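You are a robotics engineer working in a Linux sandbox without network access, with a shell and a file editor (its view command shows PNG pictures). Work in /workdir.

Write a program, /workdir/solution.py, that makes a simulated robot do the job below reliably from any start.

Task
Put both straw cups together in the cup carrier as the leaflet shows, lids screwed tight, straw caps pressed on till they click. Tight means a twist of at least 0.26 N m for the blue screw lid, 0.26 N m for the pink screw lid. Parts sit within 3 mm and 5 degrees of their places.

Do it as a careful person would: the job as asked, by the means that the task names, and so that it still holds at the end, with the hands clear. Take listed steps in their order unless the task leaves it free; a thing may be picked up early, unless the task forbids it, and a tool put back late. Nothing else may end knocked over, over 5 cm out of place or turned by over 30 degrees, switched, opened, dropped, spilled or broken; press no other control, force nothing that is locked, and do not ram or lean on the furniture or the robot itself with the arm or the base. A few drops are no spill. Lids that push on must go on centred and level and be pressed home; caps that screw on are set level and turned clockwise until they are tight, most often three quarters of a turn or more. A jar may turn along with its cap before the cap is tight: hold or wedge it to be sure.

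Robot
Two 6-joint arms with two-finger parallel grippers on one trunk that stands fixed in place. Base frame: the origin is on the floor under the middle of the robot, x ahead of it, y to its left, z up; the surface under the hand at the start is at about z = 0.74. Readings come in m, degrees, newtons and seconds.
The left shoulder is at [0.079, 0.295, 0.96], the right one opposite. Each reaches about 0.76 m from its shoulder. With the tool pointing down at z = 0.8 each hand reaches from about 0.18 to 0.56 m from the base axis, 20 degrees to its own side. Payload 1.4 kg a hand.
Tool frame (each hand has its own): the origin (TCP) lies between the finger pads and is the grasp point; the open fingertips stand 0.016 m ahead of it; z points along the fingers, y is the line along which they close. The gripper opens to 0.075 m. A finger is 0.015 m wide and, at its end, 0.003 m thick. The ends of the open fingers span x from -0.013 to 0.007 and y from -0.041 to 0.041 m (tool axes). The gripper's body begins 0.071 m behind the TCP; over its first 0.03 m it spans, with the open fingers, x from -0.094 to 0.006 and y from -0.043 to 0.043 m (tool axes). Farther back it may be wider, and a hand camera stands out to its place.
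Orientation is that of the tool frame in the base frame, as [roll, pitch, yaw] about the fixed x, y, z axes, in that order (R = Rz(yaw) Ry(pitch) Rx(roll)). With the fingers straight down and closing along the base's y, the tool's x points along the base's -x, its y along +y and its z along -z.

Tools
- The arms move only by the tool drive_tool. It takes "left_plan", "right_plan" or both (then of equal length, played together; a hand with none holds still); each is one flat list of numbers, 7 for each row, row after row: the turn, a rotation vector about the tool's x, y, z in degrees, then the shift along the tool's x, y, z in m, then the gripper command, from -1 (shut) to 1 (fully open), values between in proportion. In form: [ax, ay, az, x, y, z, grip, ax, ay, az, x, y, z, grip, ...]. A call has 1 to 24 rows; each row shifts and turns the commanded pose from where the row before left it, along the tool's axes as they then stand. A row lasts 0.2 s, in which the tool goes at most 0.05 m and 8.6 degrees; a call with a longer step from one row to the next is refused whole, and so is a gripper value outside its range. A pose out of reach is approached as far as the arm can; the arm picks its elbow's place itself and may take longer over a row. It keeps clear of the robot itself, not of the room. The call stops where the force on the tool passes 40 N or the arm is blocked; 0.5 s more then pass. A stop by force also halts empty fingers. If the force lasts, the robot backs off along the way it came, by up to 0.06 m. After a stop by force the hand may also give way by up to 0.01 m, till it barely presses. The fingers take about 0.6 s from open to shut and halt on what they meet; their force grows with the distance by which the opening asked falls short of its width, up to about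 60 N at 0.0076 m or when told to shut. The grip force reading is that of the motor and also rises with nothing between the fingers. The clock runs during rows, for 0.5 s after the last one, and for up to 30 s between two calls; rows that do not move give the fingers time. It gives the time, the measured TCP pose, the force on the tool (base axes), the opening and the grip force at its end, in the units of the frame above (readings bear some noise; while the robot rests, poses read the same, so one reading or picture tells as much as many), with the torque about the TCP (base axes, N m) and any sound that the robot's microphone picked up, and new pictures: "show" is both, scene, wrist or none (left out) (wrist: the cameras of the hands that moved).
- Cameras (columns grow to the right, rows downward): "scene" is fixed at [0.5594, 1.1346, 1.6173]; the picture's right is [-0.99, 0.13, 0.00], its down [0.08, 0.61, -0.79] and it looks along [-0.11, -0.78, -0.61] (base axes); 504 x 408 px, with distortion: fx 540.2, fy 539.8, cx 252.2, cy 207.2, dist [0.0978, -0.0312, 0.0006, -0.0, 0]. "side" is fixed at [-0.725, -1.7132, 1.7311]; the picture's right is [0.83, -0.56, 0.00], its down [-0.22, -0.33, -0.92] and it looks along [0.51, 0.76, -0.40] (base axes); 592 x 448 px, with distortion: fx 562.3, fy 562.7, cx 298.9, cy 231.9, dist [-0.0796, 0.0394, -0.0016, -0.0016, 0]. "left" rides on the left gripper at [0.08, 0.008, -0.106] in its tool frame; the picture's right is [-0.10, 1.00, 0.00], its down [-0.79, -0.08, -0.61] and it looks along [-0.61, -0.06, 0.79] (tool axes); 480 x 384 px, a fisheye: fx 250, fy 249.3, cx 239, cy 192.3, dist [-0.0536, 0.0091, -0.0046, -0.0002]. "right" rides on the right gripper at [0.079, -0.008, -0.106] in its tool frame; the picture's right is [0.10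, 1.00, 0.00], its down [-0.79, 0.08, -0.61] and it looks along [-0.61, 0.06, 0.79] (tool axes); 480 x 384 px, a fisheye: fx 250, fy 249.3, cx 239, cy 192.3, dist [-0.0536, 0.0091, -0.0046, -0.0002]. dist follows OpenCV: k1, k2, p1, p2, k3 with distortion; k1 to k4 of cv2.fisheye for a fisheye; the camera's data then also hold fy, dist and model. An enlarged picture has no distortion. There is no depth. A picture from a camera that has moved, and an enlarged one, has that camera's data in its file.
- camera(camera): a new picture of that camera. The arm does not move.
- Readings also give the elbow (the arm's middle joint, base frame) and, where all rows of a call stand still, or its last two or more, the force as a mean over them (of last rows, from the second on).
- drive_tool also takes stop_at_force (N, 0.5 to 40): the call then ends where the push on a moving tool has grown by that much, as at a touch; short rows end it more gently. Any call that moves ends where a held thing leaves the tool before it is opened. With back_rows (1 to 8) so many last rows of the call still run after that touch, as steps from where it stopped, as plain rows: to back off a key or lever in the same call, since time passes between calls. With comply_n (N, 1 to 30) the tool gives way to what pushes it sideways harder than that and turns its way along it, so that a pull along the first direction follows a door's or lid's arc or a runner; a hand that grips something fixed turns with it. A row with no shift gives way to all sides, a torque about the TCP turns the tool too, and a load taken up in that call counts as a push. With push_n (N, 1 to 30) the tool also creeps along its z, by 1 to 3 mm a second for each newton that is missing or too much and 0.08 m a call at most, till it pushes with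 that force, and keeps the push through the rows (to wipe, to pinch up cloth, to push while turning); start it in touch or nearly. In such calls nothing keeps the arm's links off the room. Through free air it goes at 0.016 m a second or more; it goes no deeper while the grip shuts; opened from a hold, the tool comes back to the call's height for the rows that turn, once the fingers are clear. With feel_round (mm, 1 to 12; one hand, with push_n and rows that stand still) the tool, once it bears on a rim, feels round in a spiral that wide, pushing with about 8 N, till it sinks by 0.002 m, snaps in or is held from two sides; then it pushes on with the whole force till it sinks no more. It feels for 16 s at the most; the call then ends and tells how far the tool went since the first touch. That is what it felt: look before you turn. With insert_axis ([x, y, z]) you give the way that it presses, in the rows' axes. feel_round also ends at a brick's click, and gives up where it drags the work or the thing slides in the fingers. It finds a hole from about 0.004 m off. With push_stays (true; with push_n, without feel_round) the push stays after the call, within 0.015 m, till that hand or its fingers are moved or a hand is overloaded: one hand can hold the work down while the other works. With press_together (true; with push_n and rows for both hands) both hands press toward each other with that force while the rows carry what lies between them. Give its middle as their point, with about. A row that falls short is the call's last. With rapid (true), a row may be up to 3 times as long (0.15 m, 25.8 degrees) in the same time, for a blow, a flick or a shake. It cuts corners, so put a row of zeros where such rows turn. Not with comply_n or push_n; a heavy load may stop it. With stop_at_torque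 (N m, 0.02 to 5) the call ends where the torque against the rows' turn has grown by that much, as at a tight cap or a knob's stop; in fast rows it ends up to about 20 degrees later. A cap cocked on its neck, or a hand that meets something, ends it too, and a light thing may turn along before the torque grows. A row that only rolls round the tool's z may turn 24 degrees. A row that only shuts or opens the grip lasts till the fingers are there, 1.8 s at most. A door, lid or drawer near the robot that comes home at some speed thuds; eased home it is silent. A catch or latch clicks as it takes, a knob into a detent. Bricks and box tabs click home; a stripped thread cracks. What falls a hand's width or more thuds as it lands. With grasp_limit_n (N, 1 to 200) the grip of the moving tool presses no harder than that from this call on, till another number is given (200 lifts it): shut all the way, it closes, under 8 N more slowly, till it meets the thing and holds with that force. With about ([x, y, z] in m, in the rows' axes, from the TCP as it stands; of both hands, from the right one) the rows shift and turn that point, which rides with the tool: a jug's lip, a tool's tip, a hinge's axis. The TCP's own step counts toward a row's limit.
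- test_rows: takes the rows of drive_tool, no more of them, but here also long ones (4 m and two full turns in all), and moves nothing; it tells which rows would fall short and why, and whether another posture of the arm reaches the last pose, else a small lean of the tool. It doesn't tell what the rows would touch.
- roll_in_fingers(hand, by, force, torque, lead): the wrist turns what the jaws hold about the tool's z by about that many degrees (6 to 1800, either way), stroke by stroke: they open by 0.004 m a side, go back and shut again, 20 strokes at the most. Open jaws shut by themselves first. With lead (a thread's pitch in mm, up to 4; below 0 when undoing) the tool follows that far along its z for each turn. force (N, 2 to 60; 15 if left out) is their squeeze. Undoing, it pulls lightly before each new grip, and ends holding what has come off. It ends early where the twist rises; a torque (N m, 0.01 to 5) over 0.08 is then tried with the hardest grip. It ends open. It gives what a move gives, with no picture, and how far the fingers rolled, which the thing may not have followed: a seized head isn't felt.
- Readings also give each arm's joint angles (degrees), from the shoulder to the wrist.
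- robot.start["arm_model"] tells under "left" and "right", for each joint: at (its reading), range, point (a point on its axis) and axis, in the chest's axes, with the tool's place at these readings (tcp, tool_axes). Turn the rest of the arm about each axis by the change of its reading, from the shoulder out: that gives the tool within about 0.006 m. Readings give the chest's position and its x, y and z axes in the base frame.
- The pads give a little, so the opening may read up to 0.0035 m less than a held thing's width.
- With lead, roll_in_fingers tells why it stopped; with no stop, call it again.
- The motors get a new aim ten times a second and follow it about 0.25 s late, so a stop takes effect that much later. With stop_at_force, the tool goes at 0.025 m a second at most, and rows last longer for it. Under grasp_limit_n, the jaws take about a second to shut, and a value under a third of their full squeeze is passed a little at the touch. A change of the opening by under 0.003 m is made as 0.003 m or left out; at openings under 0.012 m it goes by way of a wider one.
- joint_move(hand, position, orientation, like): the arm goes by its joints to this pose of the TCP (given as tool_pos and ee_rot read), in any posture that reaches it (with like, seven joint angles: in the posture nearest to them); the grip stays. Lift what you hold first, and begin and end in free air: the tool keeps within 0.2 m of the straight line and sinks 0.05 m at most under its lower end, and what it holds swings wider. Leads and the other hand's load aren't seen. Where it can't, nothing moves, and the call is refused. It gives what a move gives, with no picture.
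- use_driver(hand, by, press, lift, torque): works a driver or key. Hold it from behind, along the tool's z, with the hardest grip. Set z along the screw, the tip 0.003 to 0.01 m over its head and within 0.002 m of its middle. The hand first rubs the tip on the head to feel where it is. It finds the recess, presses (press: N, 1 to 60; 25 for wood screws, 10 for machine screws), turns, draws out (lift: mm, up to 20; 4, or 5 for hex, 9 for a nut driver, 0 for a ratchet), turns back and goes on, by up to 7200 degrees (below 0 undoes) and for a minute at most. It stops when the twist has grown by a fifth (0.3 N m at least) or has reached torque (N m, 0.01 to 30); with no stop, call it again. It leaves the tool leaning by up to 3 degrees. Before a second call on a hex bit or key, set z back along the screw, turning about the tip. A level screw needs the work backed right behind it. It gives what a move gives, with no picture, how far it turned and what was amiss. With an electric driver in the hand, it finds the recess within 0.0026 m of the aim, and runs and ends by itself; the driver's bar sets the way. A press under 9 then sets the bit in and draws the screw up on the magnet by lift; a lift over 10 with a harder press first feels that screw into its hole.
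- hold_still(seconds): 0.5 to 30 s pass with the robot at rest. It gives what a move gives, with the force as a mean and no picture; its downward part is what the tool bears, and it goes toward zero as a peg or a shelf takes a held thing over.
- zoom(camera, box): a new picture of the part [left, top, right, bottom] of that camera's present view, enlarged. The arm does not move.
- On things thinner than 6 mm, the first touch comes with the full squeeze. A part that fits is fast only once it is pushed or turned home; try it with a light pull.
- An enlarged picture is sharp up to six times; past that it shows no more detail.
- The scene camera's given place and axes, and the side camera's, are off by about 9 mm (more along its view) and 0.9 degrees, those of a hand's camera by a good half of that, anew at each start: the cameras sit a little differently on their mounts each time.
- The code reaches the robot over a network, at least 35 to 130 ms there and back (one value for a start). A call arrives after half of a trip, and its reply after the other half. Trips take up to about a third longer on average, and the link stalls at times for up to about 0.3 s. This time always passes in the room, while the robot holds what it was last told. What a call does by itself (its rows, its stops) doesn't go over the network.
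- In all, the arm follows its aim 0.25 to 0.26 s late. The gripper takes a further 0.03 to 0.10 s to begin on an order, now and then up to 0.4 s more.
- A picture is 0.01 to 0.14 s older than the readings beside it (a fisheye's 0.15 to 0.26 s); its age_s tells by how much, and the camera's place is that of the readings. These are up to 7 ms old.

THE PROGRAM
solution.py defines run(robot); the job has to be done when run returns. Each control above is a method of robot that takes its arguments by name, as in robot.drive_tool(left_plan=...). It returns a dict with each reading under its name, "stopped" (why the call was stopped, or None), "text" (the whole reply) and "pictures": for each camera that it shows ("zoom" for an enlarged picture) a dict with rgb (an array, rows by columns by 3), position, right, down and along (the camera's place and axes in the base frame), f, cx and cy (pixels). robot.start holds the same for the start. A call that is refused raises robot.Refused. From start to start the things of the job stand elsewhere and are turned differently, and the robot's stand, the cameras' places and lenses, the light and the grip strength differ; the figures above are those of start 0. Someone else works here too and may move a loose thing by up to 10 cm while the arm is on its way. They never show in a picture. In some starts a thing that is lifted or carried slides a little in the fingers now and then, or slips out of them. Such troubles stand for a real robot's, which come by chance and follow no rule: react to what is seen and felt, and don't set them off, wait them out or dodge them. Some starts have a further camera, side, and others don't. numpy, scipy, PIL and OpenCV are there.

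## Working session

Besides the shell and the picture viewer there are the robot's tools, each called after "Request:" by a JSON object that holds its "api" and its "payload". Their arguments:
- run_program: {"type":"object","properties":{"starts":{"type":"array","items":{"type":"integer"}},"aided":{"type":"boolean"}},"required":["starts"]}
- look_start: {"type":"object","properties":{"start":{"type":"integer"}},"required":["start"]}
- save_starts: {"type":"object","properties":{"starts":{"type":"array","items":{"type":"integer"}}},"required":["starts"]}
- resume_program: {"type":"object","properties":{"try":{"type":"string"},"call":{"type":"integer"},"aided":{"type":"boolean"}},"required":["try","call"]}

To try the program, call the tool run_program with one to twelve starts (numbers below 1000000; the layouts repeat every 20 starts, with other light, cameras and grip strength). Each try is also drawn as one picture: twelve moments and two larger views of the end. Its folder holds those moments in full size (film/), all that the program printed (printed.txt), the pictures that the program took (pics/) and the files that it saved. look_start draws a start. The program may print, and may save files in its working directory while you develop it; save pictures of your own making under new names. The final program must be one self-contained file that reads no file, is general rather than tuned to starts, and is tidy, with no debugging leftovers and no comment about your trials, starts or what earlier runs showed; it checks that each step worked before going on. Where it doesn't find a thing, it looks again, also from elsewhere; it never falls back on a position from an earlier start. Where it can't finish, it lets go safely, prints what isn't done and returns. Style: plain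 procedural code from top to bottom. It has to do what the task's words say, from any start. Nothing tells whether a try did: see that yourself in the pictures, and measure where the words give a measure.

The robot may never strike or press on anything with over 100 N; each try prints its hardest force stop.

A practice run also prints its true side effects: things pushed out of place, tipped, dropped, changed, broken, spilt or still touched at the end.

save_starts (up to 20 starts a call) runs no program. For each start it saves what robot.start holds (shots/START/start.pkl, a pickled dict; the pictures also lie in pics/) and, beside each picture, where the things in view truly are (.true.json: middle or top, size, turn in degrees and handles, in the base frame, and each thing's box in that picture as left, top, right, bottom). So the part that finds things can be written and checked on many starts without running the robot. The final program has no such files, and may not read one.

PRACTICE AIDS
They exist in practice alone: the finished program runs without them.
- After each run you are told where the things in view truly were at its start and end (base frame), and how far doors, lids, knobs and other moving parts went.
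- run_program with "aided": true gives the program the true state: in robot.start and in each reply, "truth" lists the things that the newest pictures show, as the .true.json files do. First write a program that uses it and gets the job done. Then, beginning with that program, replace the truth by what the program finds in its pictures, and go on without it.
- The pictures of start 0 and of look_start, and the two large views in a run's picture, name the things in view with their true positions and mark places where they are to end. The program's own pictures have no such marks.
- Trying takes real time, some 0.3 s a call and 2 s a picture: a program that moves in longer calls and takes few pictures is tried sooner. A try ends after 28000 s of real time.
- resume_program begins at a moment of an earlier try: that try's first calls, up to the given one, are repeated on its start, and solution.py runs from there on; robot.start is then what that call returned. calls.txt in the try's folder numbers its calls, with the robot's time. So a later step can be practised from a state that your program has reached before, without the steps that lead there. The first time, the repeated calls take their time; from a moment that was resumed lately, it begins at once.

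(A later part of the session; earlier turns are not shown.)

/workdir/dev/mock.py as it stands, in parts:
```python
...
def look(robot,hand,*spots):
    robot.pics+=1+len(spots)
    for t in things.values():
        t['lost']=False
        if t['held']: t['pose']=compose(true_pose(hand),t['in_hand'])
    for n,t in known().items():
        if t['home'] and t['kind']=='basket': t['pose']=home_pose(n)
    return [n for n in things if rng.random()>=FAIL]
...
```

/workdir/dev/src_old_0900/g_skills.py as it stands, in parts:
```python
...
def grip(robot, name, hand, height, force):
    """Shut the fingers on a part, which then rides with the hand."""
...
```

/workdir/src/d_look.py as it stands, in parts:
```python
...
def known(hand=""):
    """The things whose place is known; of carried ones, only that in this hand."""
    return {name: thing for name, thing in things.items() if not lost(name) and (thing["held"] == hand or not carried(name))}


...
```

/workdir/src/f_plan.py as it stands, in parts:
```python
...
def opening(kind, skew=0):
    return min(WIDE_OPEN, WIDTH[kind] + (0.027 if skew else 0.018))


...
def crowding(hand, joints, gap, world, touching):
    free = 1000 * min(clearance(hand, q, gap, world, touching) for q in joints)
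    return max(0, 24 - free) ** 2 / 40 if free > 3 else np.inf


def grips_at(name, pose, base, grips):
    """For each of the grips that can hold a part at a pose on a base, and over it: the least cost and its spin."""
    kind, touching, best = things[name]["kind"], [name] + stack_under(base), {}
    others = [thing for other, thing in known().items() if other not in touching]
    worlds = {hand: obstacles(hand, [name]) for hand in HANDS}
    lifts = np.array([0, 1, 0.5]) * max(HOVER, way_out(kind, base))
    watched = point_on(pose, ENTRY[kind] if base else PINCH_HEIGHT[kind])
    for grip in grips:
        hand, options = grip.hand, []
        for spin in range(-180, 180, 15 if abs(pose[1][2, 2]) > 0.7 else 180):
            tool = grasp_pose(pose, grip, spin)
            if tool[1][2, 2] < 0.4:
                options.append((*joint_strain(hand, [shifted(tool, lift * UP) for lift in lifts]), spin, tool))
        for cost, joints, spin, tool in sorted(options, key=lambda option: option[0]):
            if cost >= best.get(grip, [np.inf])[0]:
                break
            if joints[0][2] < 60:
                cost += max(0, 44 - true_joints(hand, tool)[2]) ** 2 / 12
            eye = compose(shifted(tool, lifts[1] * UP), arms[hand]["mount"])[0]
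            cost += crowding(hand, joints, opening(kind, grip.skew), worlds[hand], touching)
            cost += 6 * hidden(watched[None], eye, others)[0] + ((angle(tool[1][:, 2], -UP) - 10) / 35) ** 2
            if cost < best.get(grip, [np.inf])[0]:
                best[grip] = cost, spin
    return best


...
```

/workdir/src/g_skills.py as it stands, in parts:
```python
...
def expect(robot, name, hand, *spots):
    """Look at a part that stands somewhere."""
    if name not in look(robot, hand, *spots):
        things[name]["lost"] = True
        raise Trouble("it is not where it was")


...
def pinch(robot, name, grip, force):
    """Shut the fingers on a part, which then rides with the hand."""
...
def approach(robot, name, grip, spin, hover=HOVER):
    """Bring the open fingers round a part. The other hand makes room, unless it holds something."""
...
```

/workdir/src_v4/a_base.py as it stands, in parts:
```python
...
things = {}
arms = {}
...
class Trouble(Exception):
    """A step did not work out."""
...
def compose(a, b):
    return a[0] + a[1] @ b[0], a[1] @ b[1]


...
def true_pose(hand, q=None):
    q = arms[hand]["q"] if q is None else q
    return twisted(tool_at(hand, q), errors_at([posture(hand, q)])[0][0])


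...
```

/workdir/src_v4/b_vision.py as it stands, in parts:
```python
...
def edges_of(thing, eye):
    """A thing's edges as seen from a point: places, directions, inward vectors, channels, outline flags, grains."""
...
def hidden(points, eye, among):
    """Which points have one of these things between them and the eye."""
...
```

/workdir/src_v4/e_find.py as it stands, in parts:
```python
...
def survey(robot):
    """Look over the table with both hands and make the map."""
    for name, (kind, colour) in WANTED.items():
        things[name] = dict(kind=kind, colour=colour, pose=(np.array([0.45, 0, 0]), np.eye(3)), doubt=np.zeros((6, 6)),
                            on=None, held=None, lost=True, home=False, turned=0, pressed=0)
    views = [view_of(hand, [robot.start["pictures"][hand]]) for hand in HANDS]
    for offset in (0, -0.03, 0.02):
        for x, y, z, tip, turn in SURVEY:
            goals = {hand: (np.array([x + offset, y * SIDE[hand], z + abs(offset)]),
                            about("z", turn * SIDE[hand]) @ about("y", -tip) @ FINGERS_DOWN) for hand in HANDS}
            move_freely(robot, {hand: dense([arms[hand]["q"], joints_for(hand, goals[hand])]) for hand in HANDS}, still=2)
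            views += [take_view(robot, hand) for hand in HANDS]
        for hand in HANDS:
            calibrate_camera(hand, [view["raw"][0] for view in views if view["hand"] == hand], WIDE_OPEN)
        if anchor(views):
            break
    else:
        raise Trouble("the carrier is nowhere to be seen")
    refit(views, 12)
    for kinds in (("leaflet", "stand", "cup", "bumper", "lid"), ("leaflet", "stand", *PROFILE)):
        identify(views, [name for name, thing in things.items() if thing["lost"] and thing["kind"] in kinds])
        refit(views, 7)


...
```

```bash
cd /workdir; cat src/g_skills.py src/h_job.py
```

```text
# ---------------------------------------------------------------- picking and setting

BUMPER_SQUEEZED = 0.051
GRIP_FORCE = {"cup": 30, "basket": 25, "lid": 40, "straw": 35, "cap": 30}
TOLERANCE = {"bumper": 0.001, "cup": 0.001, "basket": 0.001, "lid": 0.0008, "straw": 0.0006, "cap": 0.0006}
# How far over its seat a part may come to rest before it is let go or fastened.
PROUD = {"bumper": 0, "cup": 0, "basket": 0.004, "lid": 0.0055, "straw": 0, "cap": 0.001}
# The depths at which a part is looked at as it goes in.
STAGES = {"bumper": (0.006,), "cup": (0.006, 0.016), "basket": (0.006, 0.016), "lid": (0.006,),
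          "straw": (0.006, 0.016, 0.074), "cap": (0.006,)}
# Where to aim, in millimetres across and along the jaws, as one try follows another.
AIMS = [(0, 0), (0, 0), (1, 0), (-1, 0), (0, 1), (0, -1), (2, 0), (-2, 0)]


def pinch_point(tool):
    return tool[0] + PINCH * tool[1][:, 2]


def close_up(name, point):
    return point, WIDTH[things[name]["kind"]] / 2 + 0.018


def reach(robot, hand, goal):
    """Move to a pose through free air, and again while the readings say that it was missed."""
    for within in (0.0016, 0.0016, 0.0018, 0.0022, 0.0026, 0.003):
        if np.linalg.norm(pinch_point(true_pose(hand)) - pinch_point(goal)) < within:
            return
        move(robot, hand, goal)
    if np.linalg.norm(pinch_point(true_pose(hand)) - pinch_point(goal)) > 0.008:
        raise Trouble(f"the {hand} hand does not get there")


def expect(robot, name, hand, *spots):
    """Look at a part that stands somewhere."""
    if name not in look(robot, hand, *spots):
        things[name]["lost"] = True
        raise Trouble("it is not where it was")


def holding(hand, kind):
    return kind == "bumper" or arms[hand]["gap"] > WIDTH[kind] - 0.0055


def pinch(robot, name, grip, force):
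    """Shut the fingers on a part, which then rides with the hand."""
    part, hand = things[name], grip.hand
    if part["kind"] == "bumper":
        set_gap(robot, hand, BUMPER_SQUEEZED)
    else:
        shut(robot, hand, force)
    if not holding(hand, part["kind"]):
        part["lost"] = True
        raise Trouble("the fingers missed it")
    p, R = compose(inverse(true_pose(hand)), part["pose"])
    part.update(held=hand, grip=grip, in_hand=(p - point_on((p, R), grip.height) * [0, 1, 0], R), pivot=grip.height, loose=3)


def let_go(robot, name, gap):
    part = things[name]
    hand = part["held"]
    part.update(held=None, pivot=0, doubt=freedom(part, 2, 8))
    jostled(name)
    set_gap(robot, hand, gap)


def approach(robot, name, grip, spin, hover=HOVER):
    """Bring the open fingers round a part. The other hand makes room, unless it holds something."""
    hand = grip.hand

    def over(height):
        return shifted(grasp_pose(things[name]["pose"], grip, spin), height * UP)

    if arms[other_hand(hand)]["grip"] > -1:
        park(robot, other_hand(hand))
    arms[hand]["grip"] = 2 * opening(things[name]["kind"], grip.skew) / WIDE_OPEN - 1
    travel(robot, hand, over(hover))
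    expect(robot, name, hand, (pinch_point(over(0)), 0.05))
    if np.linalg.norm((true_pose(hand)[0] - over(0)[0])[:2]) > 0.004:
        move(robot, hand, over(hover - 0.008))
    move(robot, hand, over(0.002))
    expect(robot, name, hand)
    reach(robot, hand, over(0))


def check_hold(robot, name, *spots):
    """Look at a held part and make sure that it is still there. Returns the names of the things seen."""
    part = things[name]
    hand, kind = part["held"], part["kind"]
    if kind == "straw" and part["loose"] > 0.5:
        spots += ((point_on(held_pose(name), 0.11), 0.025),)
    seen = look(robot, hand, *spots) if holding(hand, kind) else []
    if name not in seen and part["loose"] < 1 and holding(hand, kind):
        part["loose"] = 3
        seen = look(robot, hand, *spots)
    if not holding(hand, kind) or kind == "bumper" and name not in seen:
        part.update(pose=resting(kind, pinch_point(true_pose(hand))), lost=True)
        let_go(robot, name, opening(kind))
        raise Trouble("it has slipped out of the fingers")
    return seen


def held_pose(name):
    return compose(true_pose(things[name]["held"]), things[name]["in_hand"])


def pick(robot, name, grip, spin):
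    """Grip a part and lift it clear."""
    part = things[name]
    approach(robot, name, grip, spin)
    pinch(robot, name, grip, GRIP_FORCE.get(part["kind"]))
    jostled(name)
    lift = way_out(part["kind"], part["on"]) * (part["pose"][1][:, 2] if part["on"] == BASE[name] else UP)
    part.update(on=None, turned=0)
    move(robot, grip.hand, shifted(true_pose(grip.hand), lift), 0.07)
    check_hold(robot, name, close_up(name, held_pose(name)[0]))


def tool_for(name, pose, like):
    """The tool pose, turned much like another, that puts a held part at a pose."""
    p, R = things[name]["in_hand"]
    turned = swing(like[1] @ R[:, 2], pose[1][:, 2]) @ like[1]
    return pose[0] - turned @ p, turned


def withdraw(robot, name):
    """Let go of a part, take the fingers up and see how it has come to rest."""
    part = things[name]
    hand, height = part["held"], PINCH_HEIGHT[part["kind"]]
    let_go(robot, name, max(arms[hand]["gap"], WIDTH[part["kind"]]) + 0.014)
    rise(robot, hand, 0.035)
    if part["on"]:
        part.update(pivot=height, doubt=doubt_of([2, 2, 0], [2, 2, 2]))
    expect(robot, name, hand, close_up(name, point_on(part["pose"], height)))


def set_down(robot, name, places):
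    """Leave a held part on the table, at the first of some poses that the hand can reach."""
    part = things[name]
    hand, grip = part["held"], part["grip"]
    for pose in places:
        for _, spin in grips_at(name, pose, None, [grip]).values():
            travel(robot, hand, shifted(grasp_pose(pose, grip, spin), 0.025 * UP))
            check_hold(robot, name)
            follow(robot, {hand: line(hand, shifted(grasp_pose(pose, grip, spin), -0.001 * UP))}, 0.04)
            part["pose"] = pose
            withdraw(robot, name)
            return
    raise Trouble("there is no place to set it down")


def put_aside(robot, name):
    """Leave a held part at any free place, standing if it can stand."""
    kind, spots = things[name]["kind"], free_spots(name)
    rests = [(heading, 90) for heading in range(0, 360, 30)]
    rests.insert(len(rests) * (kind == "straw"), (0, 0))
    set_down(robot, name, (resting(kind, spot, *rest) for rest in rests for spot in spots))


def landing(name, aim):
    """Where a held part's foot lands beside a point if the shoulder alone lowers it, and its height over it.

    Also how a degree of each joint changes these three, and the foot's shift for each metre of height.
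    """
    hand, foot = things[name]["held"], held_pose(name)[0]
    points, axes, _ = chain(hand, joints_for(hand, true_pose(hand)))
    moves = np.radians(np.cross(axes, foot - points))
    arc = moves[1] / moves[1, 2]
    along_arc = np.eye(3) - np.outer(arc * [1, 1, 0], UP)
    return along_arc @ (foot - aim), moves @ along_arc.T, arc


def nudge(robot, hand, offset, effects):
    """Cancel a small offset with the one or two joints that can do so most exactly."""
    options = []
    for joints in [*combinations((0, 2, 3, 4, 5), 1), *combinations((0, 2, 3, 4, 5), 2)]:
        turns, lever = np.zeros(6), effects[list(joints), :2]
        turns[list(joints)] = np.linalg.solve(lever @ lever.T + 0.0004 ** 2 * np.eye(len(joints)), -lever @ offset[:2])
        after = offset + turns @ effects
        slop = (turns != 0) * np.where(turns * arms[hand]["lag"] > 0, 0.04, 0.1) * np.linalg.norm(effects[:, :2], axis=1)
        spoilt = np.r_[after[:2], slop, 0.0003 * turns, max(0, abs(after[2] - 0.0045) - 0.002)]
        options.append((spoilt @ spoilt, turns))
    turns = min(options, key=lambda option: option[0])[1]
    trace("   nudge", 1000 * offset, turns)
    turn_joints(robot, hand, turns)
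    arms[hand]["aim"] = arms[hand]["q"] + arms[hand]["lag"] + SAG


def watch_mouth(robot, name):
    """Look at a held part and at the opening that it is to enter. Returns the pose in which it meets that."""
    seen = check_hold(robot, name, close_up(name, mouth_of(name)[0]))
    if lost(BASE[name]) or not set(seen) & set(stack_under(BASE[name])):
        things["carrier"]["lost"] = True
        raise Trouble("its place is not where it was")
    return mouth_of(name)


def align(robot, name, like, bias=0):
    """Bring a held part just over its opening, looking at both until they line up."""
    hand, kind = things[name]["held"], things[name]["kind"]
    for _ in range(5):
        aim, R = shifted(watch_mouth(robot, name), bias)
        offset, _, arc = landing(name, aim)
        miss, lean = np.hypot(*offset[:2]), angle(held_pose(name)[1][:, 2], R[:, 2])
        trace("align", name, 1000 * offset, round(lean, 1), "in hand", 1000 * point_on(things[name]["in_hand"], things[name]["pivot"]))
        if miss > 0.045:
            raise Trouble("its place has moved")
        if miss > 0.004 or lean > 2.5 or not 0.001 < offset[2] < 0.008:
            over = tool_for(name, (aim + 0.0045 * arc, R), like)
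            if (miss > 0.005 or lean > 4) and not things[name]["on"]:
                move(robot, hand, shifted(over, 0.007 * UP))
            move(robot, hand, over, 0.05)
        elif miss < TOLERANCE[kind]:
            return
        for _ in range(3):
            offset, effects, _ = landing(name, aim)
            if np.hypot(*offset[:2]) < 0.6 * TOLERANCE[kind]:
                break
            nudge(robot, hand, offset, effects)


def sink(robot, name, depth):
    """Lower a lined-up part by the shoulder alone, to so deep in its opening."""
    for most in (0.016, 0.004):
        offset, effects, _ = landing(name, mouth_of(name)[0])
        if depth + offset[2] > 0.0015:
            turn_joints(robot, things[name]["held"], np.eye(6)[1] * -min(depth + offset[2], most) / effects[1, 2])


def enter(robot, name, like):
    """Lower a lined-up part into its opening and on to its seat. Returns whether it got there."""
    part = things[name]
    hand, kind = part["held"], part["kind"]
    for depth in STAGES[kind]:
        if depth == STAGES[kind][0]:
            sink(robot, name, depth)
        else:
            follow(robot, {hand: line(hand, tool_for(name, shifted(mouth_of(name), -depth * UP), like))}, 0.05)
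        part["loose"] = 0.7
        jostled(BASE[name], 0.7)
        miss = -watch_mouth(robot, name)[0] + held_pose(name)[0]
        trace("entering", name, 1000 * miss, arms[hand]["force"])
        if miss[2] > -max(0.0015, depth - 0.008) or np.hypot(*miss[:2]) > 0.005 + 0.08 * max(0, depth - 0.016):
            return False
    for slack in (0.003, 0.006):
        follow(robot, {hand: line(hand, tool_for(name, shifted(seat_of(name), -0.001 * UP), like))}, 0.06)
        trace("down", name, 1000 * (held_pose(name)[0] - seat_of(name)[0]), arms[hand]["force"])
        if (held_pose(name)[0] - seat_of(name)[0])[2] < PROUD[kind] + slack:
            return True
    return False


def lift_out(robot, name):
    """Take a held part up till it is clear of its opening."""
    part = things[name]
    above = held_pose(name)[0] - seat_of(name)[0]
    lift = way_out(part["kind"], BASE[name]) - above[2] if np.hypot(*above[:2]) < 0.05 else 0
    rise(robot, part["held"], max(lift, 0.012))
    part["loose"] = 3
    jostled(BASE[name])


def insert(robot, name):
    """Carry a held part to its opening, put it in and let go."""
    part, seat = things[name], seat_of(name)
    axis = part["in_hand"][1][:, 2]
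    grip = part["grip"]._replace(tilt=np.degrees(np.arctan2(-axis[0], -axis[2])))
    ways = {} if grip.skew else grips_at(name, seat, BASE[name], [grip])
    if not ways:
        raise Trouble("this grip does not reach its place")
    like = grasp_pose(seat, grip, ways[grip][1])
    travel(robot, part["held"], tool_for(name, shifted(seat, way_out(part["kind"], BASE[name]) * UP), like))
    if part["kind"] in SLENDER:
        stand_by(robot, name)
    part["loose"] = 3
    jaws = unit(like[1][:, 1] * [1, 1, 0])
    for across, along in AIMS:
        align(robot, name, like, (across * np.cross(UP, jaws) + along * jaws) / 1000)
        if enter(robot, name, like):
            part.update(pose=shifted(seat_of(name), thread_left(name) * UP), on=BASE[name])
            withdraw(robot, name)
            return
        lift_out(robot, name)
    raise Trouble("it does not go in")


def settled(name):
    """Whether a part rests on its seat. If so, the map takes the part's height and axis from that."""
    part, seat = things[name], seat_of(name)
    kind = part["kind"]
    height = STRAW_PIVOT if kind == "straw" else PINCH_HEIGHT[kind]
    miss, lean = point_on(part["pose"], height) - point_on(seat, height), angle(part["pose"][1][:, 2], seat[1][:, 2])
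    if part["on"] == BASE[name]:  # dev
        trace("settled?", name, 1000 * miss, round(lean, 1), round(angle(part["pose"][1][:, 2], UP), 1))
    astray = np.hypot(*miss[:2]) > (0.008 if kind == "lid" else 0.004)
    amiss = astray or abs(miss[2] - PROUD[kind] / 2) > PROUD[kind] / 2 + 0.004 or lean > (8 if kind in SLENDER else 5)
    if part["on"] != BASE[name] or amiss and not part["turned"]:
        return False
    part.update(pose=shifted(home_pose(name), miss * [1, 1, 0]), pivot=0, doubt=freedom(part, 1))
    return True


# ---------------------------------------------------------------- fastening
# A lid is run down its thread with one hand; once it is snug, the cup turns along. Then the other
# hand holds the cup. The twist that is read holds the wrist's friction too, so twice the least is asked.

TIGHT = 0.26
THREAD_TURN = 455
THREAD_HEIGHT = 0.0045
FREE_TURNING = 560


def thread_left(name):
    """How far a lid has yet to sink on its thread."""
    part = things[name]
    return (part["kind"] == "lid") * THREAD_HEIGHT * max(0, 1 - part.get("turned", 0) / THREAD_TURN)


def arc(name, grip, first, last):
    """The path along which a grip turns round a lid."""
    spins = np.linspace(first, last, 2 + int(abs(last - first) / 3))
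    return {grip.hand: [joints_for(grip.hand, grasp_pose(things[name]["pose"], grip, spin)) for spin in spins]}


def regrip(robot, name, grip, spin, first):
    """Let go of a lid and take the fingers back to where a stroke begins."""
    let_go(robot, name, WIDE_OPEN)
    move_freely(robot, arc(name, grip, spin, first))
    expect(robot, name, grip.hand)
    reach(robot, grip.hand, grasp_pose(things[name]["pose"], grip, first))


def screw(robot, name):
    """Turn a lid clockwise in long strokes, pressing the cup down so that it stays."""
    lid = things[name]
    grip, first, last = plan_stroke(name)
    trace("screw", grip, first, last)
    approach(robot, name, grip, first)
    while True:
        pinch(robot, name, grip, 60)
        last = max(last, first - 20 - FREE_TURNING + lid["turned"])
        follow(robot, arc(name, grip, first, last), force=14)
        trace("   turned", arms[grip.hand]["force"], arms[grip.hand]["torque"])
        lid["turned"] += first - last
        lid["pose"] = np.r_[lid["pose"][0][:2], seat_of(name)[0][2] + thread_left(name)], np.eye(3)
        unload(robot, grip.hand)
        trace("stroke", lid["turned"], lid["pose"][0])
        if lid["turned"] >= FREE_TURNING:
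            break
        regrip(robot, name, grip, last, first)
    withdraw(robot, name)


def wring(robot, poses, twist):
    """Command the holding and the turning hand to their poses, each set ahead by its side of a twist."""
    aims = {}
    for (hand, pose), side in zip(poses.items(), (-1, 1)):
        q = true_joints(hand, pose)
        aims[hand] = np.linspace(arms[hand]["aim"], q + SAG + deflection(hand, q, 0, side * twist), 3)[1:]
        arms[hand]["lag"] = np.zeros(6)
    send(robot, aims)


def tighten(robot, name, hold, side, grip, first):
    """Hold a cup with one hand and turn its lid with the other, step by step, until it is tight."""
    lid, holder, hand = things[name], hold.hand, grip.hand
    approach(robot, name, hold, side, HOLD_HOVER)
    shut(robot, holder, 35)
    jostled(name)
    if not holding(holder, "cup"):
        raise Trouble("the fingers missed its cup")
    approach(robot, name, grip, first)
    for _ in range(15):
        pinch(robot, name, grip, 60)
        fixed, (p, R), axis, twist = true_pose(holder), true_pose(hand), lid["pose"][0], 0
        for turn in np.arange(3, SHORT_STROKE + 4, 2.5):
            wring(robot, {holder: fixed, hand: (axis + about("z", -turn) @ (p - axis), about("z", -turn) @ R)}, twist)
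            twist = max(0, arms[hand]["torque"][2])
            trace("   wring", turn, arms[hand]["force"], arms[hand]["torque"], arms[holder]["force"], arms[holder]["torque"], arms[hand]["gap"], arms[holder]["gap"], 1000 * (true_pose(holder)[0] - fixed[0]), 1000 * (true_pose(hand)[0] - p))
            if twist > 2 * TIGHT:
                lid["tight"] = True
                break
        wring(robot, {holder: fixed, hand: true_pose(hand)}, 0)
        trace("stroke", turn, twist)
        if lid.get("tight"):
            break
        regrip(robot, name, grip, first - turn, first)
    withdraw(robot, name)
    park(robot, hand)
    set_gap(robot, holder, WIDE_OPEN)
    rise(robot, holder, HOLD_HOVER)


def click(robot, name):
    """Take a cap anew from above, set its straw upright and press, ever harder, until the cap is heard to snap on."""
    cap = things[name]
    ways = grips_at(name, cap["pose"], cap["on"], [Grip(hand, 0.013, tilt) for hand in HANDS for tilt in range(-20, 60, 5)])
    if not ways:
        raise Trouble("no hand can press it")
    grip = min(ways, key=lambda grip: ways[grip][0] + abs(grip.tilt - 5) / 5)
    hand = grip.hand
    trace("click", grip, ways[grip])
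    approach(robot, name, grip, ways[grip][1])
    pinch(robot, name, grip, 50)
    stand_by(robot, name)
    align(robot, name, true_pose(hand))
    sink(robot, name, 0.0005)
    things[BASE[name]]["pose"] = seat_of(BASE[name])
    cap["pose"], pose = seat_of(name), true_pose(hand)
    for force in (12, 20, 28, 34, 39):
        press(robot, hand, force, pose)
        trace("   press", force, arms[hand]["force"])
        if snapped() or arms[hand]["force"][2] > 34:
            break
    unload(robot, hand, pose)
    cap["pressed"] += 1
    withdraw(robot, name)


def snapped():
    return any("snap" in sound or "click" in sound for sound in heard)


# ---------------------------------------------------------------- the job

def recover(robot, name):
    """After a trouble, free the fingers unless they carry the part, and take the hands up."""
    part = things[name]
    if part["held"] and not part["on"]:
        lift_out(robot, name)
        check_hold(robot, name)
        return
    if part["held"]:
        let_go(robot, name, opening(part["kind"]))
    heights = {hand: true_pose(hand)[0][2] - TABLE for hand in HANDS}
    low = sorted((hand for hand in HANDS if heights[hand] < 0.21), key=heights.get)
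    for hand in low[::-1]:
        set_gap(robot, hand, max(arms[hand]["gap"], opening(part["kind"])))
        rise(robot, hand, max(0.04, 0.13 - heights[hand]))
        if hand != low[0]:
            park(robot, hand)


def advance(robot, name, stuck):
    """Do the next thing that a part needs. Returns whether it needs nothing more."""
    part = things[name]
    for other in (stack_under(BASE[name]) + stack_under(name))[::-1]:
        if things[other]["lost"] or other == name and not part["held"] and not upright(part):
            find(robot, other)
    if part["held"]:
        (put_aside if stuck else insert)(robot, name)
        return False
    for other, thing in things.items():
        if thing["lost"] and not thing.get("sought") and other != "leaflet":
            thing["sought"] = True
            find(robot, other)
    part["home"] = settled(name)
    if not part["home"]:
        grip, spin, relay = plan_move(name)
        pick(robot, name, grip, spin)
        heard.clear()
        if relay:
            set_down(robot, name, [relay])
        else:
            insert(robot, name)
    elif part["kind"] == "lid" and part["turned"] < FREE_TURNING:
        screw(robot, name)
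    elif part["kind"] == "lid" and not part.get("tight"):
        plan, neighbour = plan_tightening(name), f"{COLOURS[1 - COLOURS.index(part['colour'])]} cup"
        if plan:
            tighten(robot, name, *plan)
        elif not things[neighbour]["home"] or not persist(robot, neighbour, clear_away):
            raise Trouble("there is no room for both hands")
    elif part["kind"] == "cap" and (not snapped() or angle(part["pose"][1][:, 2], UP) > 1 + part["pressed"]):
        click(robot, name)
    else:
        return True
    return False


def clear_away(robot, name, stuck):
    """Do the next thing to stand a cup aside, with what is in it. Returns whether it stands aside."""
    cup = things[name]
    cup["home"] = False
    if cup["held"]:
        put_aside(robot, name)
    elif cup["lost"]:
        find(robot, name)
    elif cup["on"] and not stuck:
        pick(robot, name, *plan_move(name)[:2])
    return not cup["on"] and not cup["held"]


def persist(robot, name, step):
    """Repeat a step with a part till it is done, starting afresh after each trouble. Returns whether that worked."""
    troubles = 0
    for _ in range(14):
        try:
            if troubles:
                recover(robot, name)
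            done, troubles = step(robot, name, troubles >= 3), 0
            trace("STATE", name, done)
            if done:
                return True
        except (Trouble, robot.Refused, np.linalg.LinAlgError) as trouble:
            print(f"{name}: {trouble}")
            troubles += 1
    with suppress(Trouble, robot.Refused):
        recover(robot, name)
        if things[name]["held"]:
            put_aside(robot, name)
    with suppress(Trouble, robot.Refused):
        if things[name]["held"]:
            things[name]["lost"] = True
            let_go(robot, name, WIDE_OPEN)
    return False


def run(robot):
    for hand in HANDS:
        q = joints_read(robot.start, hand)
        arms[hand] = dict(q=q, aim=q + SAG, lag=np.zeros(6), travel=np.zeros(6), gap=WIDE_OPEN, grip=1.0,
                          mount=nominal_mount(hand), watching=False)
    parts, done = [f"{colour} {kind}" for kind in PROFILE for colour in COLOURS], []
    try:
        survey(robot)
        trace("STATE", "surveyed")
        for name in parts:
            if BASE[name] in ["carrier", *done] and persist(robot, name, advance):
                done.append(name)
            done = [other for other in done if things[other]["home"] or persist(robot, other, advance)]
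        for hand in HANDS:
            park(robot, hand)
    except (Trouble, robot.Refused) as trouble:
        print(trouble)
    undone = [name for name in parts if name not in done]
    print("Not done: " + ", ".join(undone) if undone else "Both cups are together.")
```

```bash
cd /workdir; sed -n 132,180p src/b_vision.py; cat dev/hook.py; cat dev/e14.py dev/mk.sh dev/final.sh dev/log.sh; cat dev/t51.py; cat dev/t29.py
```

```text
    """A thing as cylinders (radius, low, high) or as one box (low corner, high corner)."""
    if kind in PROFILE:
        profile = PROFILE[kind]
        return [((r0 + r1) / 2000, z0 / 1000, z1 / 1000)
                for (r0, z0), (r1, z1) in zip(profile, profile[1:]) if z1 > z0]
    if kind == "leaflet":
        return [(np.array([-LEAFLET[0], 0, -6]) / 1000, np.array([LEAFLET[0], LEAFLET[1], 0]) / 1000)]
    size = np.array(CARRIER if kind == "carrier" else STAND) / 1000
    return [(size * [-1, -1, 0], size)]


def middle(thing):
    kind = thing["kind"]
    return point_on(thing["pose"], PROFILE[kind][-1][1] / 2000 if kind in PROFILE else 0.008)


def hidden(points, eye, among):
    """Which points have one of these things between them and the eye."""
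    covered, sights, skin = np.zeros(len(points), bool), unit(points - eye), 0.0005
    for thing in among:
        toward = middle(thing) - eye
        near = np.flatnonzero(sights @ toward > np.sqrt(max(0, toward @ toward - EXTENT[thing["kind"]] ** 2)))
        if not len(near):
            continue
        p, R = thing["pose"]
        R = np.linalg.solve(thing["squeeze"], R) if "squeeze" in thing else R
        start, ray = (points[near] - p) @ R, (eye - points[near]) @ R + 1e-9
        for solid in solids(thing["kind"]):
            if len(solid) == 2:
                a, b = (solid[0] + skin - start) / ray, (solid[1] - skin - start) / ray
                enter, leave = np.minimum(a, b).max(1), np.maximum(a, b).min(1)
            else:
                radius, low, high = solid
                a, b = (low + skin / 2 - start[:, 2]) / ray[:, 2], (high - skin / 2 - start[:, 2]) / ray[:, 2]
                run = (ray[:, :2] ** 2).sum(1)
                closest = -(start[:, :2] * ray[:, :2]).sum(1) / run
                half = np.sqrt(np.maximum(closest ** 2 - ((start[:, :2] ** 2).sum(1) - (radius - skin) ** 2) / run, 0))
                enter = np.maximum(np.minimum(a, b), closest - half)
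                leave = np.minimum(np.maximum(a, b), closest + half)
            covered[near] |= np.minimum(leave, 1) > np.maximum(enter, 0) + 1e-6
    return covered


def behind_spheres(points, eye, spheres):
    sights, toward = points - eye, spheres[:, :3] - eye
    nearest = np.clip(unit(sights) @ toward.T, 0, np.linalg.norm(sights, axis=1)[:, None])
    return ((toward ** 2).sum(1) - 2 * nearest * (unit(sights) @ toward.T) + nearest ** 2 < spheres[:, 3] ** 2).any(1)




import pickle,time,re,os
np.set_printoptions(precision=2,suppress=True,linewidth=170,legacy='1.25')
DEV=dict(n=0,t=0,log=[],truth=[],t0=time.time(),limit=1700,troubles=0,most=9)
import sys,types
_m=types.ModuleType('gripmod'); _m.Grip=Grip; Grip.__module__='gripmod'; sys.modules['gripmod']=_m
def light_state():
    return dict(things=things,arms=arms,fixes=errors.get('fixes'),heard=heard,n=DEV['n'])
def trace(*a):
    print(f"[{DEV['n']} {DEV['t']:.0f}s]",*a)
    if a[0]=='STATE':
        pickle.dump(light_state(),open(f'state_{DEV["n"]}.pkl','wb'))
        if a[1] in BASE: truth(a[1])
    if a[0] in('align','entering','stroke'): truth(*(stack_under(BASE[a[1]])[:2][::-1]+[a[1]] if a[1] in BASE else [f'{c} {k}' for c in COLOURS for k in('lid','cup')]))
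def load_state(path):
    s=pickle.load(open(path,'rb')); things.update(s['things']); arms.update(s['arms']); heard[:]=s['heard']; DEV['n']=s['n']
    errors.clear(); learn(s['fixes'])
    for t in things.values(): t.setdefault('turned',0); t.setdefault('home',False); t.setdefault('pressed',0)
    for a in arms.values(): a.setdefault('watching',False)
def truth(*names):
    names=['basket' if 'basket' in n else n.replace(' lid',' screw lid').replace(' cap',' straw cap') for n in names]
    out=[f"{t['name']} {t['centre'][:2]} z{t['foot_top_z'][0]} yaw {t['yaw']:.0f} t{t['tilt']}" for n in names for t in DEV['truth'] if t['name'].endswith(n)]
    if out: print('        truth',' | '.join(out))
class Spy:
    def __init__(s,robot): s.r=robot; s.start=robot.start; s.Refused=robot.Refused
    def __getattr__(s,name):
        def call(**kw):
            if DEV['t']>DEV['limit'] or DEV['troubles']>DEV['most']: raise RuntimeError('dev limit')
            r=getattr(s.r,name)(**kw); DEV['n']+=1; DEV['t']=r.get('time_s',DEV['t'])
            if r.get('truth') and name=='camera': DEV['truth']=r['truth']
            extra=[l for l in r['text'].split('\n') if not re.match(r'(time_s|left|right|chest|[\d.]+ times)',l) and l.strip()]
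            if extra and name not in('camera','zoom'): trace('   TEXT',' | '.join(extra)[:300])
            DEV['log'].append((DEV['n'],name,{k:v for k,v in r.items() if k not in('pictures','truth','text')},{h:arms[h]['aim'].copy() for h in arms}))
            return r
        return call
_take_in,_fit=take_in,fit
def fit(views,doubt,items,*a):
    DEV['items']=items; return _fit(views,doubt,items,*a)
def take_in(views):
    pickle.dump((light_state(),views,DEV['truth']),open(f'view_{DEV["n"]:03d}.pkl','wb'))
    seen=_take_in(views); m=[n for n,t in things.items() if t['lost']]
    for k,view in enumerate(views):
        d=twist_between(view['expected'],view['tool'])
        trace('  look',view['hand'][0],'innov',np.r_[np.degrees(d[:3]),1000*d[3:]].round(1),' '.join(f"{i['name'].replace('blue ','b').replace('pink ','p')}:{i['shown'][k]}/{i['fitting'][k]/i['shown'][k]:.1f}" for i in DEV['items'] if len(i['shown'])>k and i['shown'][k]>=10),'LOST %s'%m if m else '')
    return seen
def guarded(f):
    def run(robot):
        robot=Spy(robot)
        try: f(robot)
        finally:
            pickle.dump(DEV['log'],open('log.pkl','wb')); trace('real',round(time.time()-DEV['t0']))
    return run
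def go_on(robot,path,first):
    load_state(path); names=[f'{c} {k}' for k in PROFILE for c in COLOURS]
    for name in names[names.index(first[0]):names.index(first[-1])+1]:
        if 'bumper' in name or things[BASE[name]].get('home'): persist(robot,name,advance)
        for other in names[:names.index(name)]:
            if not things[other]['home']: persist(robot,other,advance)
_recover=recover
def recover(robot,name):
    DEV['troubles']+=1; return _recover(robot,name)
def resumed(robot,paths,first):
    pic=list(robot.start['pictures'].values())[-1]
    def far(path):
        s=pickle.load(open(path,'rb'))
        return min(np.linalg.norm(compose(tool_at(h,s['arms'][h]['q']),nominal_mount(h))[0]-pic['position']) for h in HANDS)
    path=min(paths,key=far); print('from',path,round(far(path),4)); go_on(robot,path,first)
def run(robot):
    go_on(robot,'/workdir/runs/021_start53/state_454.pkl',['blue straw','pink cap'])
#!/bin/bash
# dev build: mk.sh [experiment]
cd /workdir; cat src/*.py dev/hook.py $1 > solution.py; echo "run = guarded(run)" >> solution.py; python3 -m py_compile solution.py
#!/bin/bash
cd /workdir; python3 - <<'P'
import glob,re
s=''.join(open(f).read() for f in sorted(glob.glob('src/*.py')))
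s=re.sub(r'\n *if [^\n]*:\n *trace\([^\n]*(?=\n {4}\S)','',s) if False else s
s=''.join(l for l in s.splitlines(True) if not l.lstrip().startswith('trace(') and not l.rstrip().endswith('# dev'))
open('solution.py','w').write(s.rstrip('\n')+'\n')
P
python3 -m py_compile solution.py; python3 -m pyflakes solution.py 2>/dev/null; wc solution.py
#!/bin/bash
# log.sh run [from call] [to call]: condensed log
awk -v a=${2:-0} -v b=${3:-99999} '/^\[[0-9]+ /{n=substr($1,2)+0} n>=a && n<=b' runs/$1/printed.txt | grep -Ev "TEXT stops so far: [0-9]*(, the hardest at [0-9]* N)?$" | grep -Ev "${X:-cand|  look |in hand [bp]|nudge|truth|STATE|turned|missing|stand by}" | sed 's/ in hand \[.*//; s/Grip(hand=//g; s/height=//g; s/, skew=0//g' | cut -c1-${W:-130}
exec(open('/workdir/dev/t29.py').read())
tiles=[]
for n in sys.argv[2:]:
    if n[0]=='-': continue
    vs,tr=load_view(f'/workdir/runs/{sys.argv[1]}/view_{int(n.rstrip("zw")):03d}.pkl'); take_in(vs); items=LAST['items']; print(n,brief(items))
    tiles+=[marked(v,k,items,480) for v in vs for k in range(len(v['pictures'])) if not(n[-1]=='z' and k==0) and not(n[-1]=='w' and k>0)]
mont(tiles,'/workdir/v/s.jpg',min(len(tiles),2 if len(tiles)==4 else 3),480)
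exec(open('/workdir/dev/load.py').read())
_fit=fit; LAST={}
def fit(views,doubt,items,*a):
    r=_fit(views,doubt,items,*a); LAST['items']=items
    if V and len(items)>1:
        print('   fit',a[0],*[(lambda d:np.r_[np.degrees(d[:3]),1000*d[3:]].round(1))(twist_between(v['expected'],v['tool'])) for v in views],brief(items))
    return r
def brief(items): return ' '.join(f"{i['name'].replace('blue ','b').replace('pink ','p')}:"+','.join(f"{f}/{s}" for f,s in zip(i['fitting'],i['shown'])) for i in items if i['shown'].sum()>=15)
def load_view(path):
    st,v,tr=pickle.load(open(path,'rb')); set_state(st)
    v=v if isinstance(v,list) else [v]
    for x in v: x.setdefault('other',np.zeros((0,4)))
    return v,tr
def view_files(run_,a=0,b=99999):
    fs=[(int(f.split('_')[-1][:-4]),f) for f in glob.glob(f'/workdir/runs/{run_}/view_*.pkl')]
    return [(n,f) for n,f in sorted(fs) if a<=n<=b]
def marked(v,k,items,size=480,crop=None):
    pic=v['pictures'][k]; cam=compose(v['tool'],v['mount'])
    P,own,off,st,sl=match(dict(v,pictures=[pic]),items,[],2)
    h,w=pic['rgb'].shape[:2]; c,r=crop or (np.array([w,h])/2,max(h,w)/2); sc=size/2/r
    M=np.array([[sc,0,size/2-c[0]*sc],[0,sc,size/2-c[1]*sc]]); im=cv2.warpAffine(pic['rgb'][:,:,::-1].copy(),M,(size,size),flags=cv2.INTER_CUBIC)
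    for u,o,g in zip(pixels(pic,cam,P),off,st): cv2.circle(im,tuple(np.round((M@[*u,1])*16).astype(int)),18,(0,255,0) if g>0 and abs(o)<1 else (255,0,0),-1,cv2.LINE_AA,4)
    return im
```

```bash
cd /workdir; rm -rf src_v5; cp -r src src_v5; python3 - <<'P'
import re
def sub(path, old, new):
    s=open(path).read(); assert s.count(old)==1,(path,old,s.count(old)); open(path,'w').write(s.replace(old,new))
sub('src/g_skills.py','''def expect(robot, name, hand, *spots):
    """Look at a part that stands somewhere."""
    if name not in look(robot, hand, *spots):
        things[name]["lost"] = True
        raise Trouble("it is not where it was")
''','''def expect(robot, name, hand, *spots):
    """Look at a part that stands somewhere. It has to show, unless it lies behind something."""
    part, seen = things[name], look(robot, hand, *spots)
    eye = compose(true_pose(hand), arms[hand]["mount"])[0]
    others = [thing for other, thing in known().items() if other != name]
    behind = not part["on"] and hidden(edges_of(part, eye)[0], eye, others).mean() > 0.5
    if part["lost"] or name not in seen and not behind:
        part["lost"] = True
        raise Trouble("it is not where it was")
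''')
sub('src/f_plan.py','''    """For each of the grips that can hold a part at a pose on a base, and over it: the least cost and its spin."""
''','''    """For each of the grips that can hold a part at a pose on a base, and over it: the least cost and its spin.

    Grips like those that the part has had before cost more, so that a new try goes another way.
    """
''')
sub('src/f_plan.py','''        hand, options = grip.hand, []
        for spin in range(-180''','''        hand, options = grip.hand, []
        stale = sum(old._replace(tilt=grip.tilt) == grip and abs(old.tilt - grip.tilt) <= 10 for old in things[name]["tried"])
        for spin in range(-180''')
sub('src/f_plan.py','''            cost += crowding(hand, joints, opening(kind, grip.skew), worlds[hand], touching)
''','''            cost += crowding(hand, joints, opening(kind, grip.skew), worlds[hand], touching) + stale ** 2 / 2
''')
sub('src/g_skills.py','''    part = things[name]
    approach(robot, name, grip, spin)
    pinch(''','''    part = things[name]
    part["tried"].append(grip)
    approach(robot, name, grip, spin)
    pinch(''')
sub('src/e_find.py','''home=False, turned=0, pressed=0)''','''home=False, tried=[], turned=0, pressed=0)''')
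sub('dev/hook.py',"t.setdefault('pressed',0)","t.setdefault('pressed',0); t.setdefault('tried',[])")
P
cat dev/load.py; grep -n "pressed" dev/mock.py; export OMP_NUM_THREADS=1 OPENBLAS_NUM_THREADS=1; python3 dev/t51.py 023_start63 191 194 202; X='cand|nudge|STATE' W=220 dev/log.sh 023_start63 170 225
```

```text
import sys,glob,pickle,json,time
sys.path.insert(0,'/workdir/dev')
for _f in sorted(glob.glob('/workdir/src/*.py')): exec(compile(open(_f).read(),_f,'exec'))
from mont import mont
exec(open('/workdir/dev/common.py').read())
V='-v' in sys.argv
def trace(*a):
    if V: print(*a)
def truth_of(start):
    seen={}
    for f in glob.glob(f'/workdir/shots/{start%20}/pics/*.true.json'):
        for t in json.load(open(f))['things']: seen[(t['name'],tuple(t['centre']))]=t
    return from_truth([seen[k] for k in sorted(seen)])
def set_state(s):
    things.clear(); things.update(s['things']); arms.update(s['arms']); errors.clear(); learn(s['fixes'])
    for t in things.values(): t.setdefault('home',False); t.setdefault('turned',0); t.setdefault('pressed',0)
    for a in arms.values(): a.setdefault('watching',False)

import types
_m=types.ModuleType('gripmod'); _m.Grip=Grip; Grip.__module__='gripmod'; sys.modules['gripmod']=_m
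np.set_printoptions(precision=2,suppress=True,linewidth=190,legacy='1.25')
191 pbasket:106/199
194 pbasket:35/96
202 bcap:55/56 pbasket:18/41 pcup:126/152
[172 204s]   look l innov [ 0.1  0.1 -0.1 -0.1  0.5 -0.2] carrier:125/0.9 stand:118/0.8 bbasket:73/0.9 pbasket:132/0.4 plid:23/0.7 pcap:35/0.8 bbumper:102/0.6 bstraw:99/0.8 pbumper:22/0.6 pstraw:81/0.9 bcup:263/0.8 pcup:
[172 204s] align blue basket [-1.09  0.01  4.36] 0.6
        truth blue bumper [0.527, 0.061] z0.745 yaw 65 t0 | blue cup [0.527, 0.061] z0.749 yaw -118 t0 | fruit basket [0.527, 0.061] z0.847 yaw 51 t1 | fruit basket [0.587, -0.459] z0.74 yaw 176 t0
[175 205s]   look l innov [-0.   0.   0.1 -0.2  0.   0. ] carrier:125/0.9 stand:120/0.9 bbasket:74/0.8 pbasket:132/0.3 plid:23/0.7 pcap:35/0.9 bbumper:101/0.5 bstraw:99/0.8 pbumper:21/0.5 pstraw:81/0.9 bcup:263/0.8 pcup:
[175 205s] align blue basket [-0.33  0.22  5.19] 0.4
        truth blue bumper [0.527, 0.061] z0.745 yaw 65 t0 | blue cup [0.527, 0.061] z0.749 yaw -118 t0 | fruit basket [0.528, 0.061] z0.848 yaw 51 t0 | fruit basket [0.587, -0.459] z0.74 yaw 176 t0
[179 208s]   look l innov [-0.1 -0.   0.1  0.   0.3  0.4] carrier:124/0.9 stand:119/0.8 bbasket:44/0.9 pbasket:132/0.4 plid:27/1.0 pcap:35/0.9 bbumper:97/0.5 bstraw:101/0.9 pbumper:25/0.7 pstraw:80/0.8 bcup:264/0.7 pcup:
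[179 208s] entering blue basket [-0.9   0.41 -6.65] [-2.8  1.3 -0.7]
        truth blue bumper [0.527, 0.061] z0.745 yaw 65 t0 | blue cup [0.527, 0.061] z0.749 yaw -118 t0 | fruit basket [0.527, 0.062] z0.836 yaw 51 t1 | fruit basket [0.587, -0.459] z0.74 yaw 176 t0
[182 210s]   look l innov [-0.  -0.1  0.1 -0.1  2.  -0.3] carrier:128/0.9 stand:119/0.8 bbasket:56/0.8 pbasket:132/0.4 plid:17/0.7 pcap:36/0.8 bbumper:94/0.6 bstraw:89/0.8 pbumper:29/0.7 pstraw:83/0.9 bcup:271/0.7 pcup:1
[182 210s] entering blue basket [ -0.48   0.95 -21.03] [ 5.7 -1.4  0.7]
        truth blue bumper [0.527, 0.061] z0.745 yaw 65 t0 | blue cup [0.527, 0.062] z0.749 yaw -117 t1 | fruit basket [0.528, 0.063] z0.822 yaw 52 t0 | fruit basket [0.587, -0.459] z0.74 yaw 176 t0
[183 212s] down blue basket [ 6.39 -2.97  6.63] [ 2.1 -0.6  5.8]
[187 215s]   look l innov [-0.   0.1  0.1 -0.3  0.2 -0.4] carrier:100/0.9 stand:119/0.8 pbasket:106/0.4 pcap:36/0.8 bbumper:79/0.6 bstraw:82/0.9 pbumper:22/0.7 pstraw:82/0.9 bcup:191/0.7 pcup:87/0.9 bbasket:126/1.0 
        truth fruit basket [0.527, 0.062] z0.773 yaw 50 t0 | fruit basket [0.587, -0.459] z0.74 yaw 176 t0
[187 215s] settled? blue basket [ 0.8  -0.38 -0.41] 0.1 0.1
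        truth fruit basket [0.527, 0.062] z0.773 yaw 50 t0 | fruit basket [0.587, -0.459] z0.74 yaw 176 t0
[187 215s] plan pink basket 4.3 'right', 0.075, tilt=60) -15 None
[191 224s]   look r innov [ 0.3  0.1 -0.2 -1.9 -0.7 -0.1] pbasket:199/0.5 
[194 227s]   look r innov [-0.2 -0.1 -0.  -1.2 -0.6  3.9] pbasket:96/0.4 
[199 232s]    in hand pink basket 0.37 [41] 0 -25
[199 232s]   look r innov [0. 0. 0. 0. 0. 0.] pbasket:41/0.4 
[202 238s]    in hand pink basket 0.4 [40] 0 -25
[202 238s]   look r innov [-0.1 -0.  -0.5  0.3  0.4  1. ] bcap:56/1.0 pbasket:41/0.4 pcup:152/0.8 
[202 238s] align pink basket [-1.81 -0.38 17.69] 1.5
        truth pink bumper [0.543, 0.164] z0.745 yaw -131 t0 | pink cup [0.543, 0.164] z0.749 yaw 128 t0 | fruit basket [0.527, 0.062] z0.773 yaw 50 t0 | fruit basket [0.54, 0.163] z0.862 yaw -124 t2
[207 242s]   look r innov [-0.1 -0.  -0.2  0.5  0.2 -0.6] bcap:58/1.0 pbasket:40/0.4 pcup:157/0.7 
[207 242s] align pink basket [ 0.68 -0.6   1.43] 0.4
        truth pink bumper [0.543, 0.164] z0.745 yaw -131 t0 | pink cup [0.543, 0.164] z0.749 yaw 128 t0 | fruit basket [0.527, 0.062] z0.773 yaw 50 t0 | fruit basket [0.54, 0.161] z0.846 yaw -124 t3
[211 244s]   look r innov [ 0.1 -0.1 -0.   0.4 -0.1  0.9] bcap:60/1.0 pbasket:38/0.4 pcup:173/0.6 
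[211 244s] entering pink basket [ 0.26 -0.16 -1.81] [ 0.  -0.2  2.1]
        truth pink bumper [0.543, 0.164] z0.745 yaw -131 t0 | pink cup [0.543, 0.164] z0.749 yaw 128 t0 | fruit basket [0.527, 0.062] z0.773 yaw 50 t0 | fruit basket [0.539, 0.161] z0.842 yaw -124 t2
[214 246s]   look r innov [ 0.  -0.  -0.1  0.4  0.1  0.4] bcap:73/0.9 pbasket:22/0.2 pcup:216/0.7 bbasket:21/1.0 
[216 246s]    in hand pink basket 0.5 [34] 0 -25
[216 246s]   look r innov [ 0.   0.  -0.   0.1  0.  -0.1] bcap:80/0.9 pbasket:37/0.5 pcup:217/0.7 bbasket:22/1.0 
[216 246s] entering pink basket [  1.04   1.45 -23.14] [-0.2  1.6  1.5]
        truth pink bumper [0.543, 0.164] z0.745 yaw -131 t0 | pink cup [0.543, 0.163] z0.749 yaw 128 t1 | fruit basket [0.527, 0.062] z0.773 yaw 50 t0 | fruit basket [0.54, 0.162] z0.831 yaw -124 t3
[217 249s] down pink basket [ 3.47 -0.56  2.42] [1.5 2.6 0.9]
[221 252s]   look r innov [-0.   0.2  0.3 -2.6  0.7 -0.3] bcap:84/0.9 pcup:214/0.7 bbasket:43/1.0 pbasket:102/0.9 
        truth fruit basket [0.527, 0.062] z0.773 yaw 50 t0 | fruit basket [0.542, 0.164] z0.773 yaw -125 t0
[221 252s] settled? pink basket [0.79 0.19 0.57] 0.4 0.4
        truth fruit basket [0.527, 0.062] z0.773 yaw 50 t0 | fruit basket [0.542, 0.164] z0.773 yaw -125 t0
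[221 252s] plan blue lid 3.1 'left', 0.012, tilt=25) -45 None
[225 263s]   look l innov [ 0.  -0.1 -0.   0.2 -1.  -1. ] carrier:113/1.0 stand:40/1.0 blid:226/0.9 plid:16/0.9 pcap:42/0.7 bbumper:60/0.7 pbumper:18/0.6 bcup:41/0.7 bbasket:16/1.0 
```

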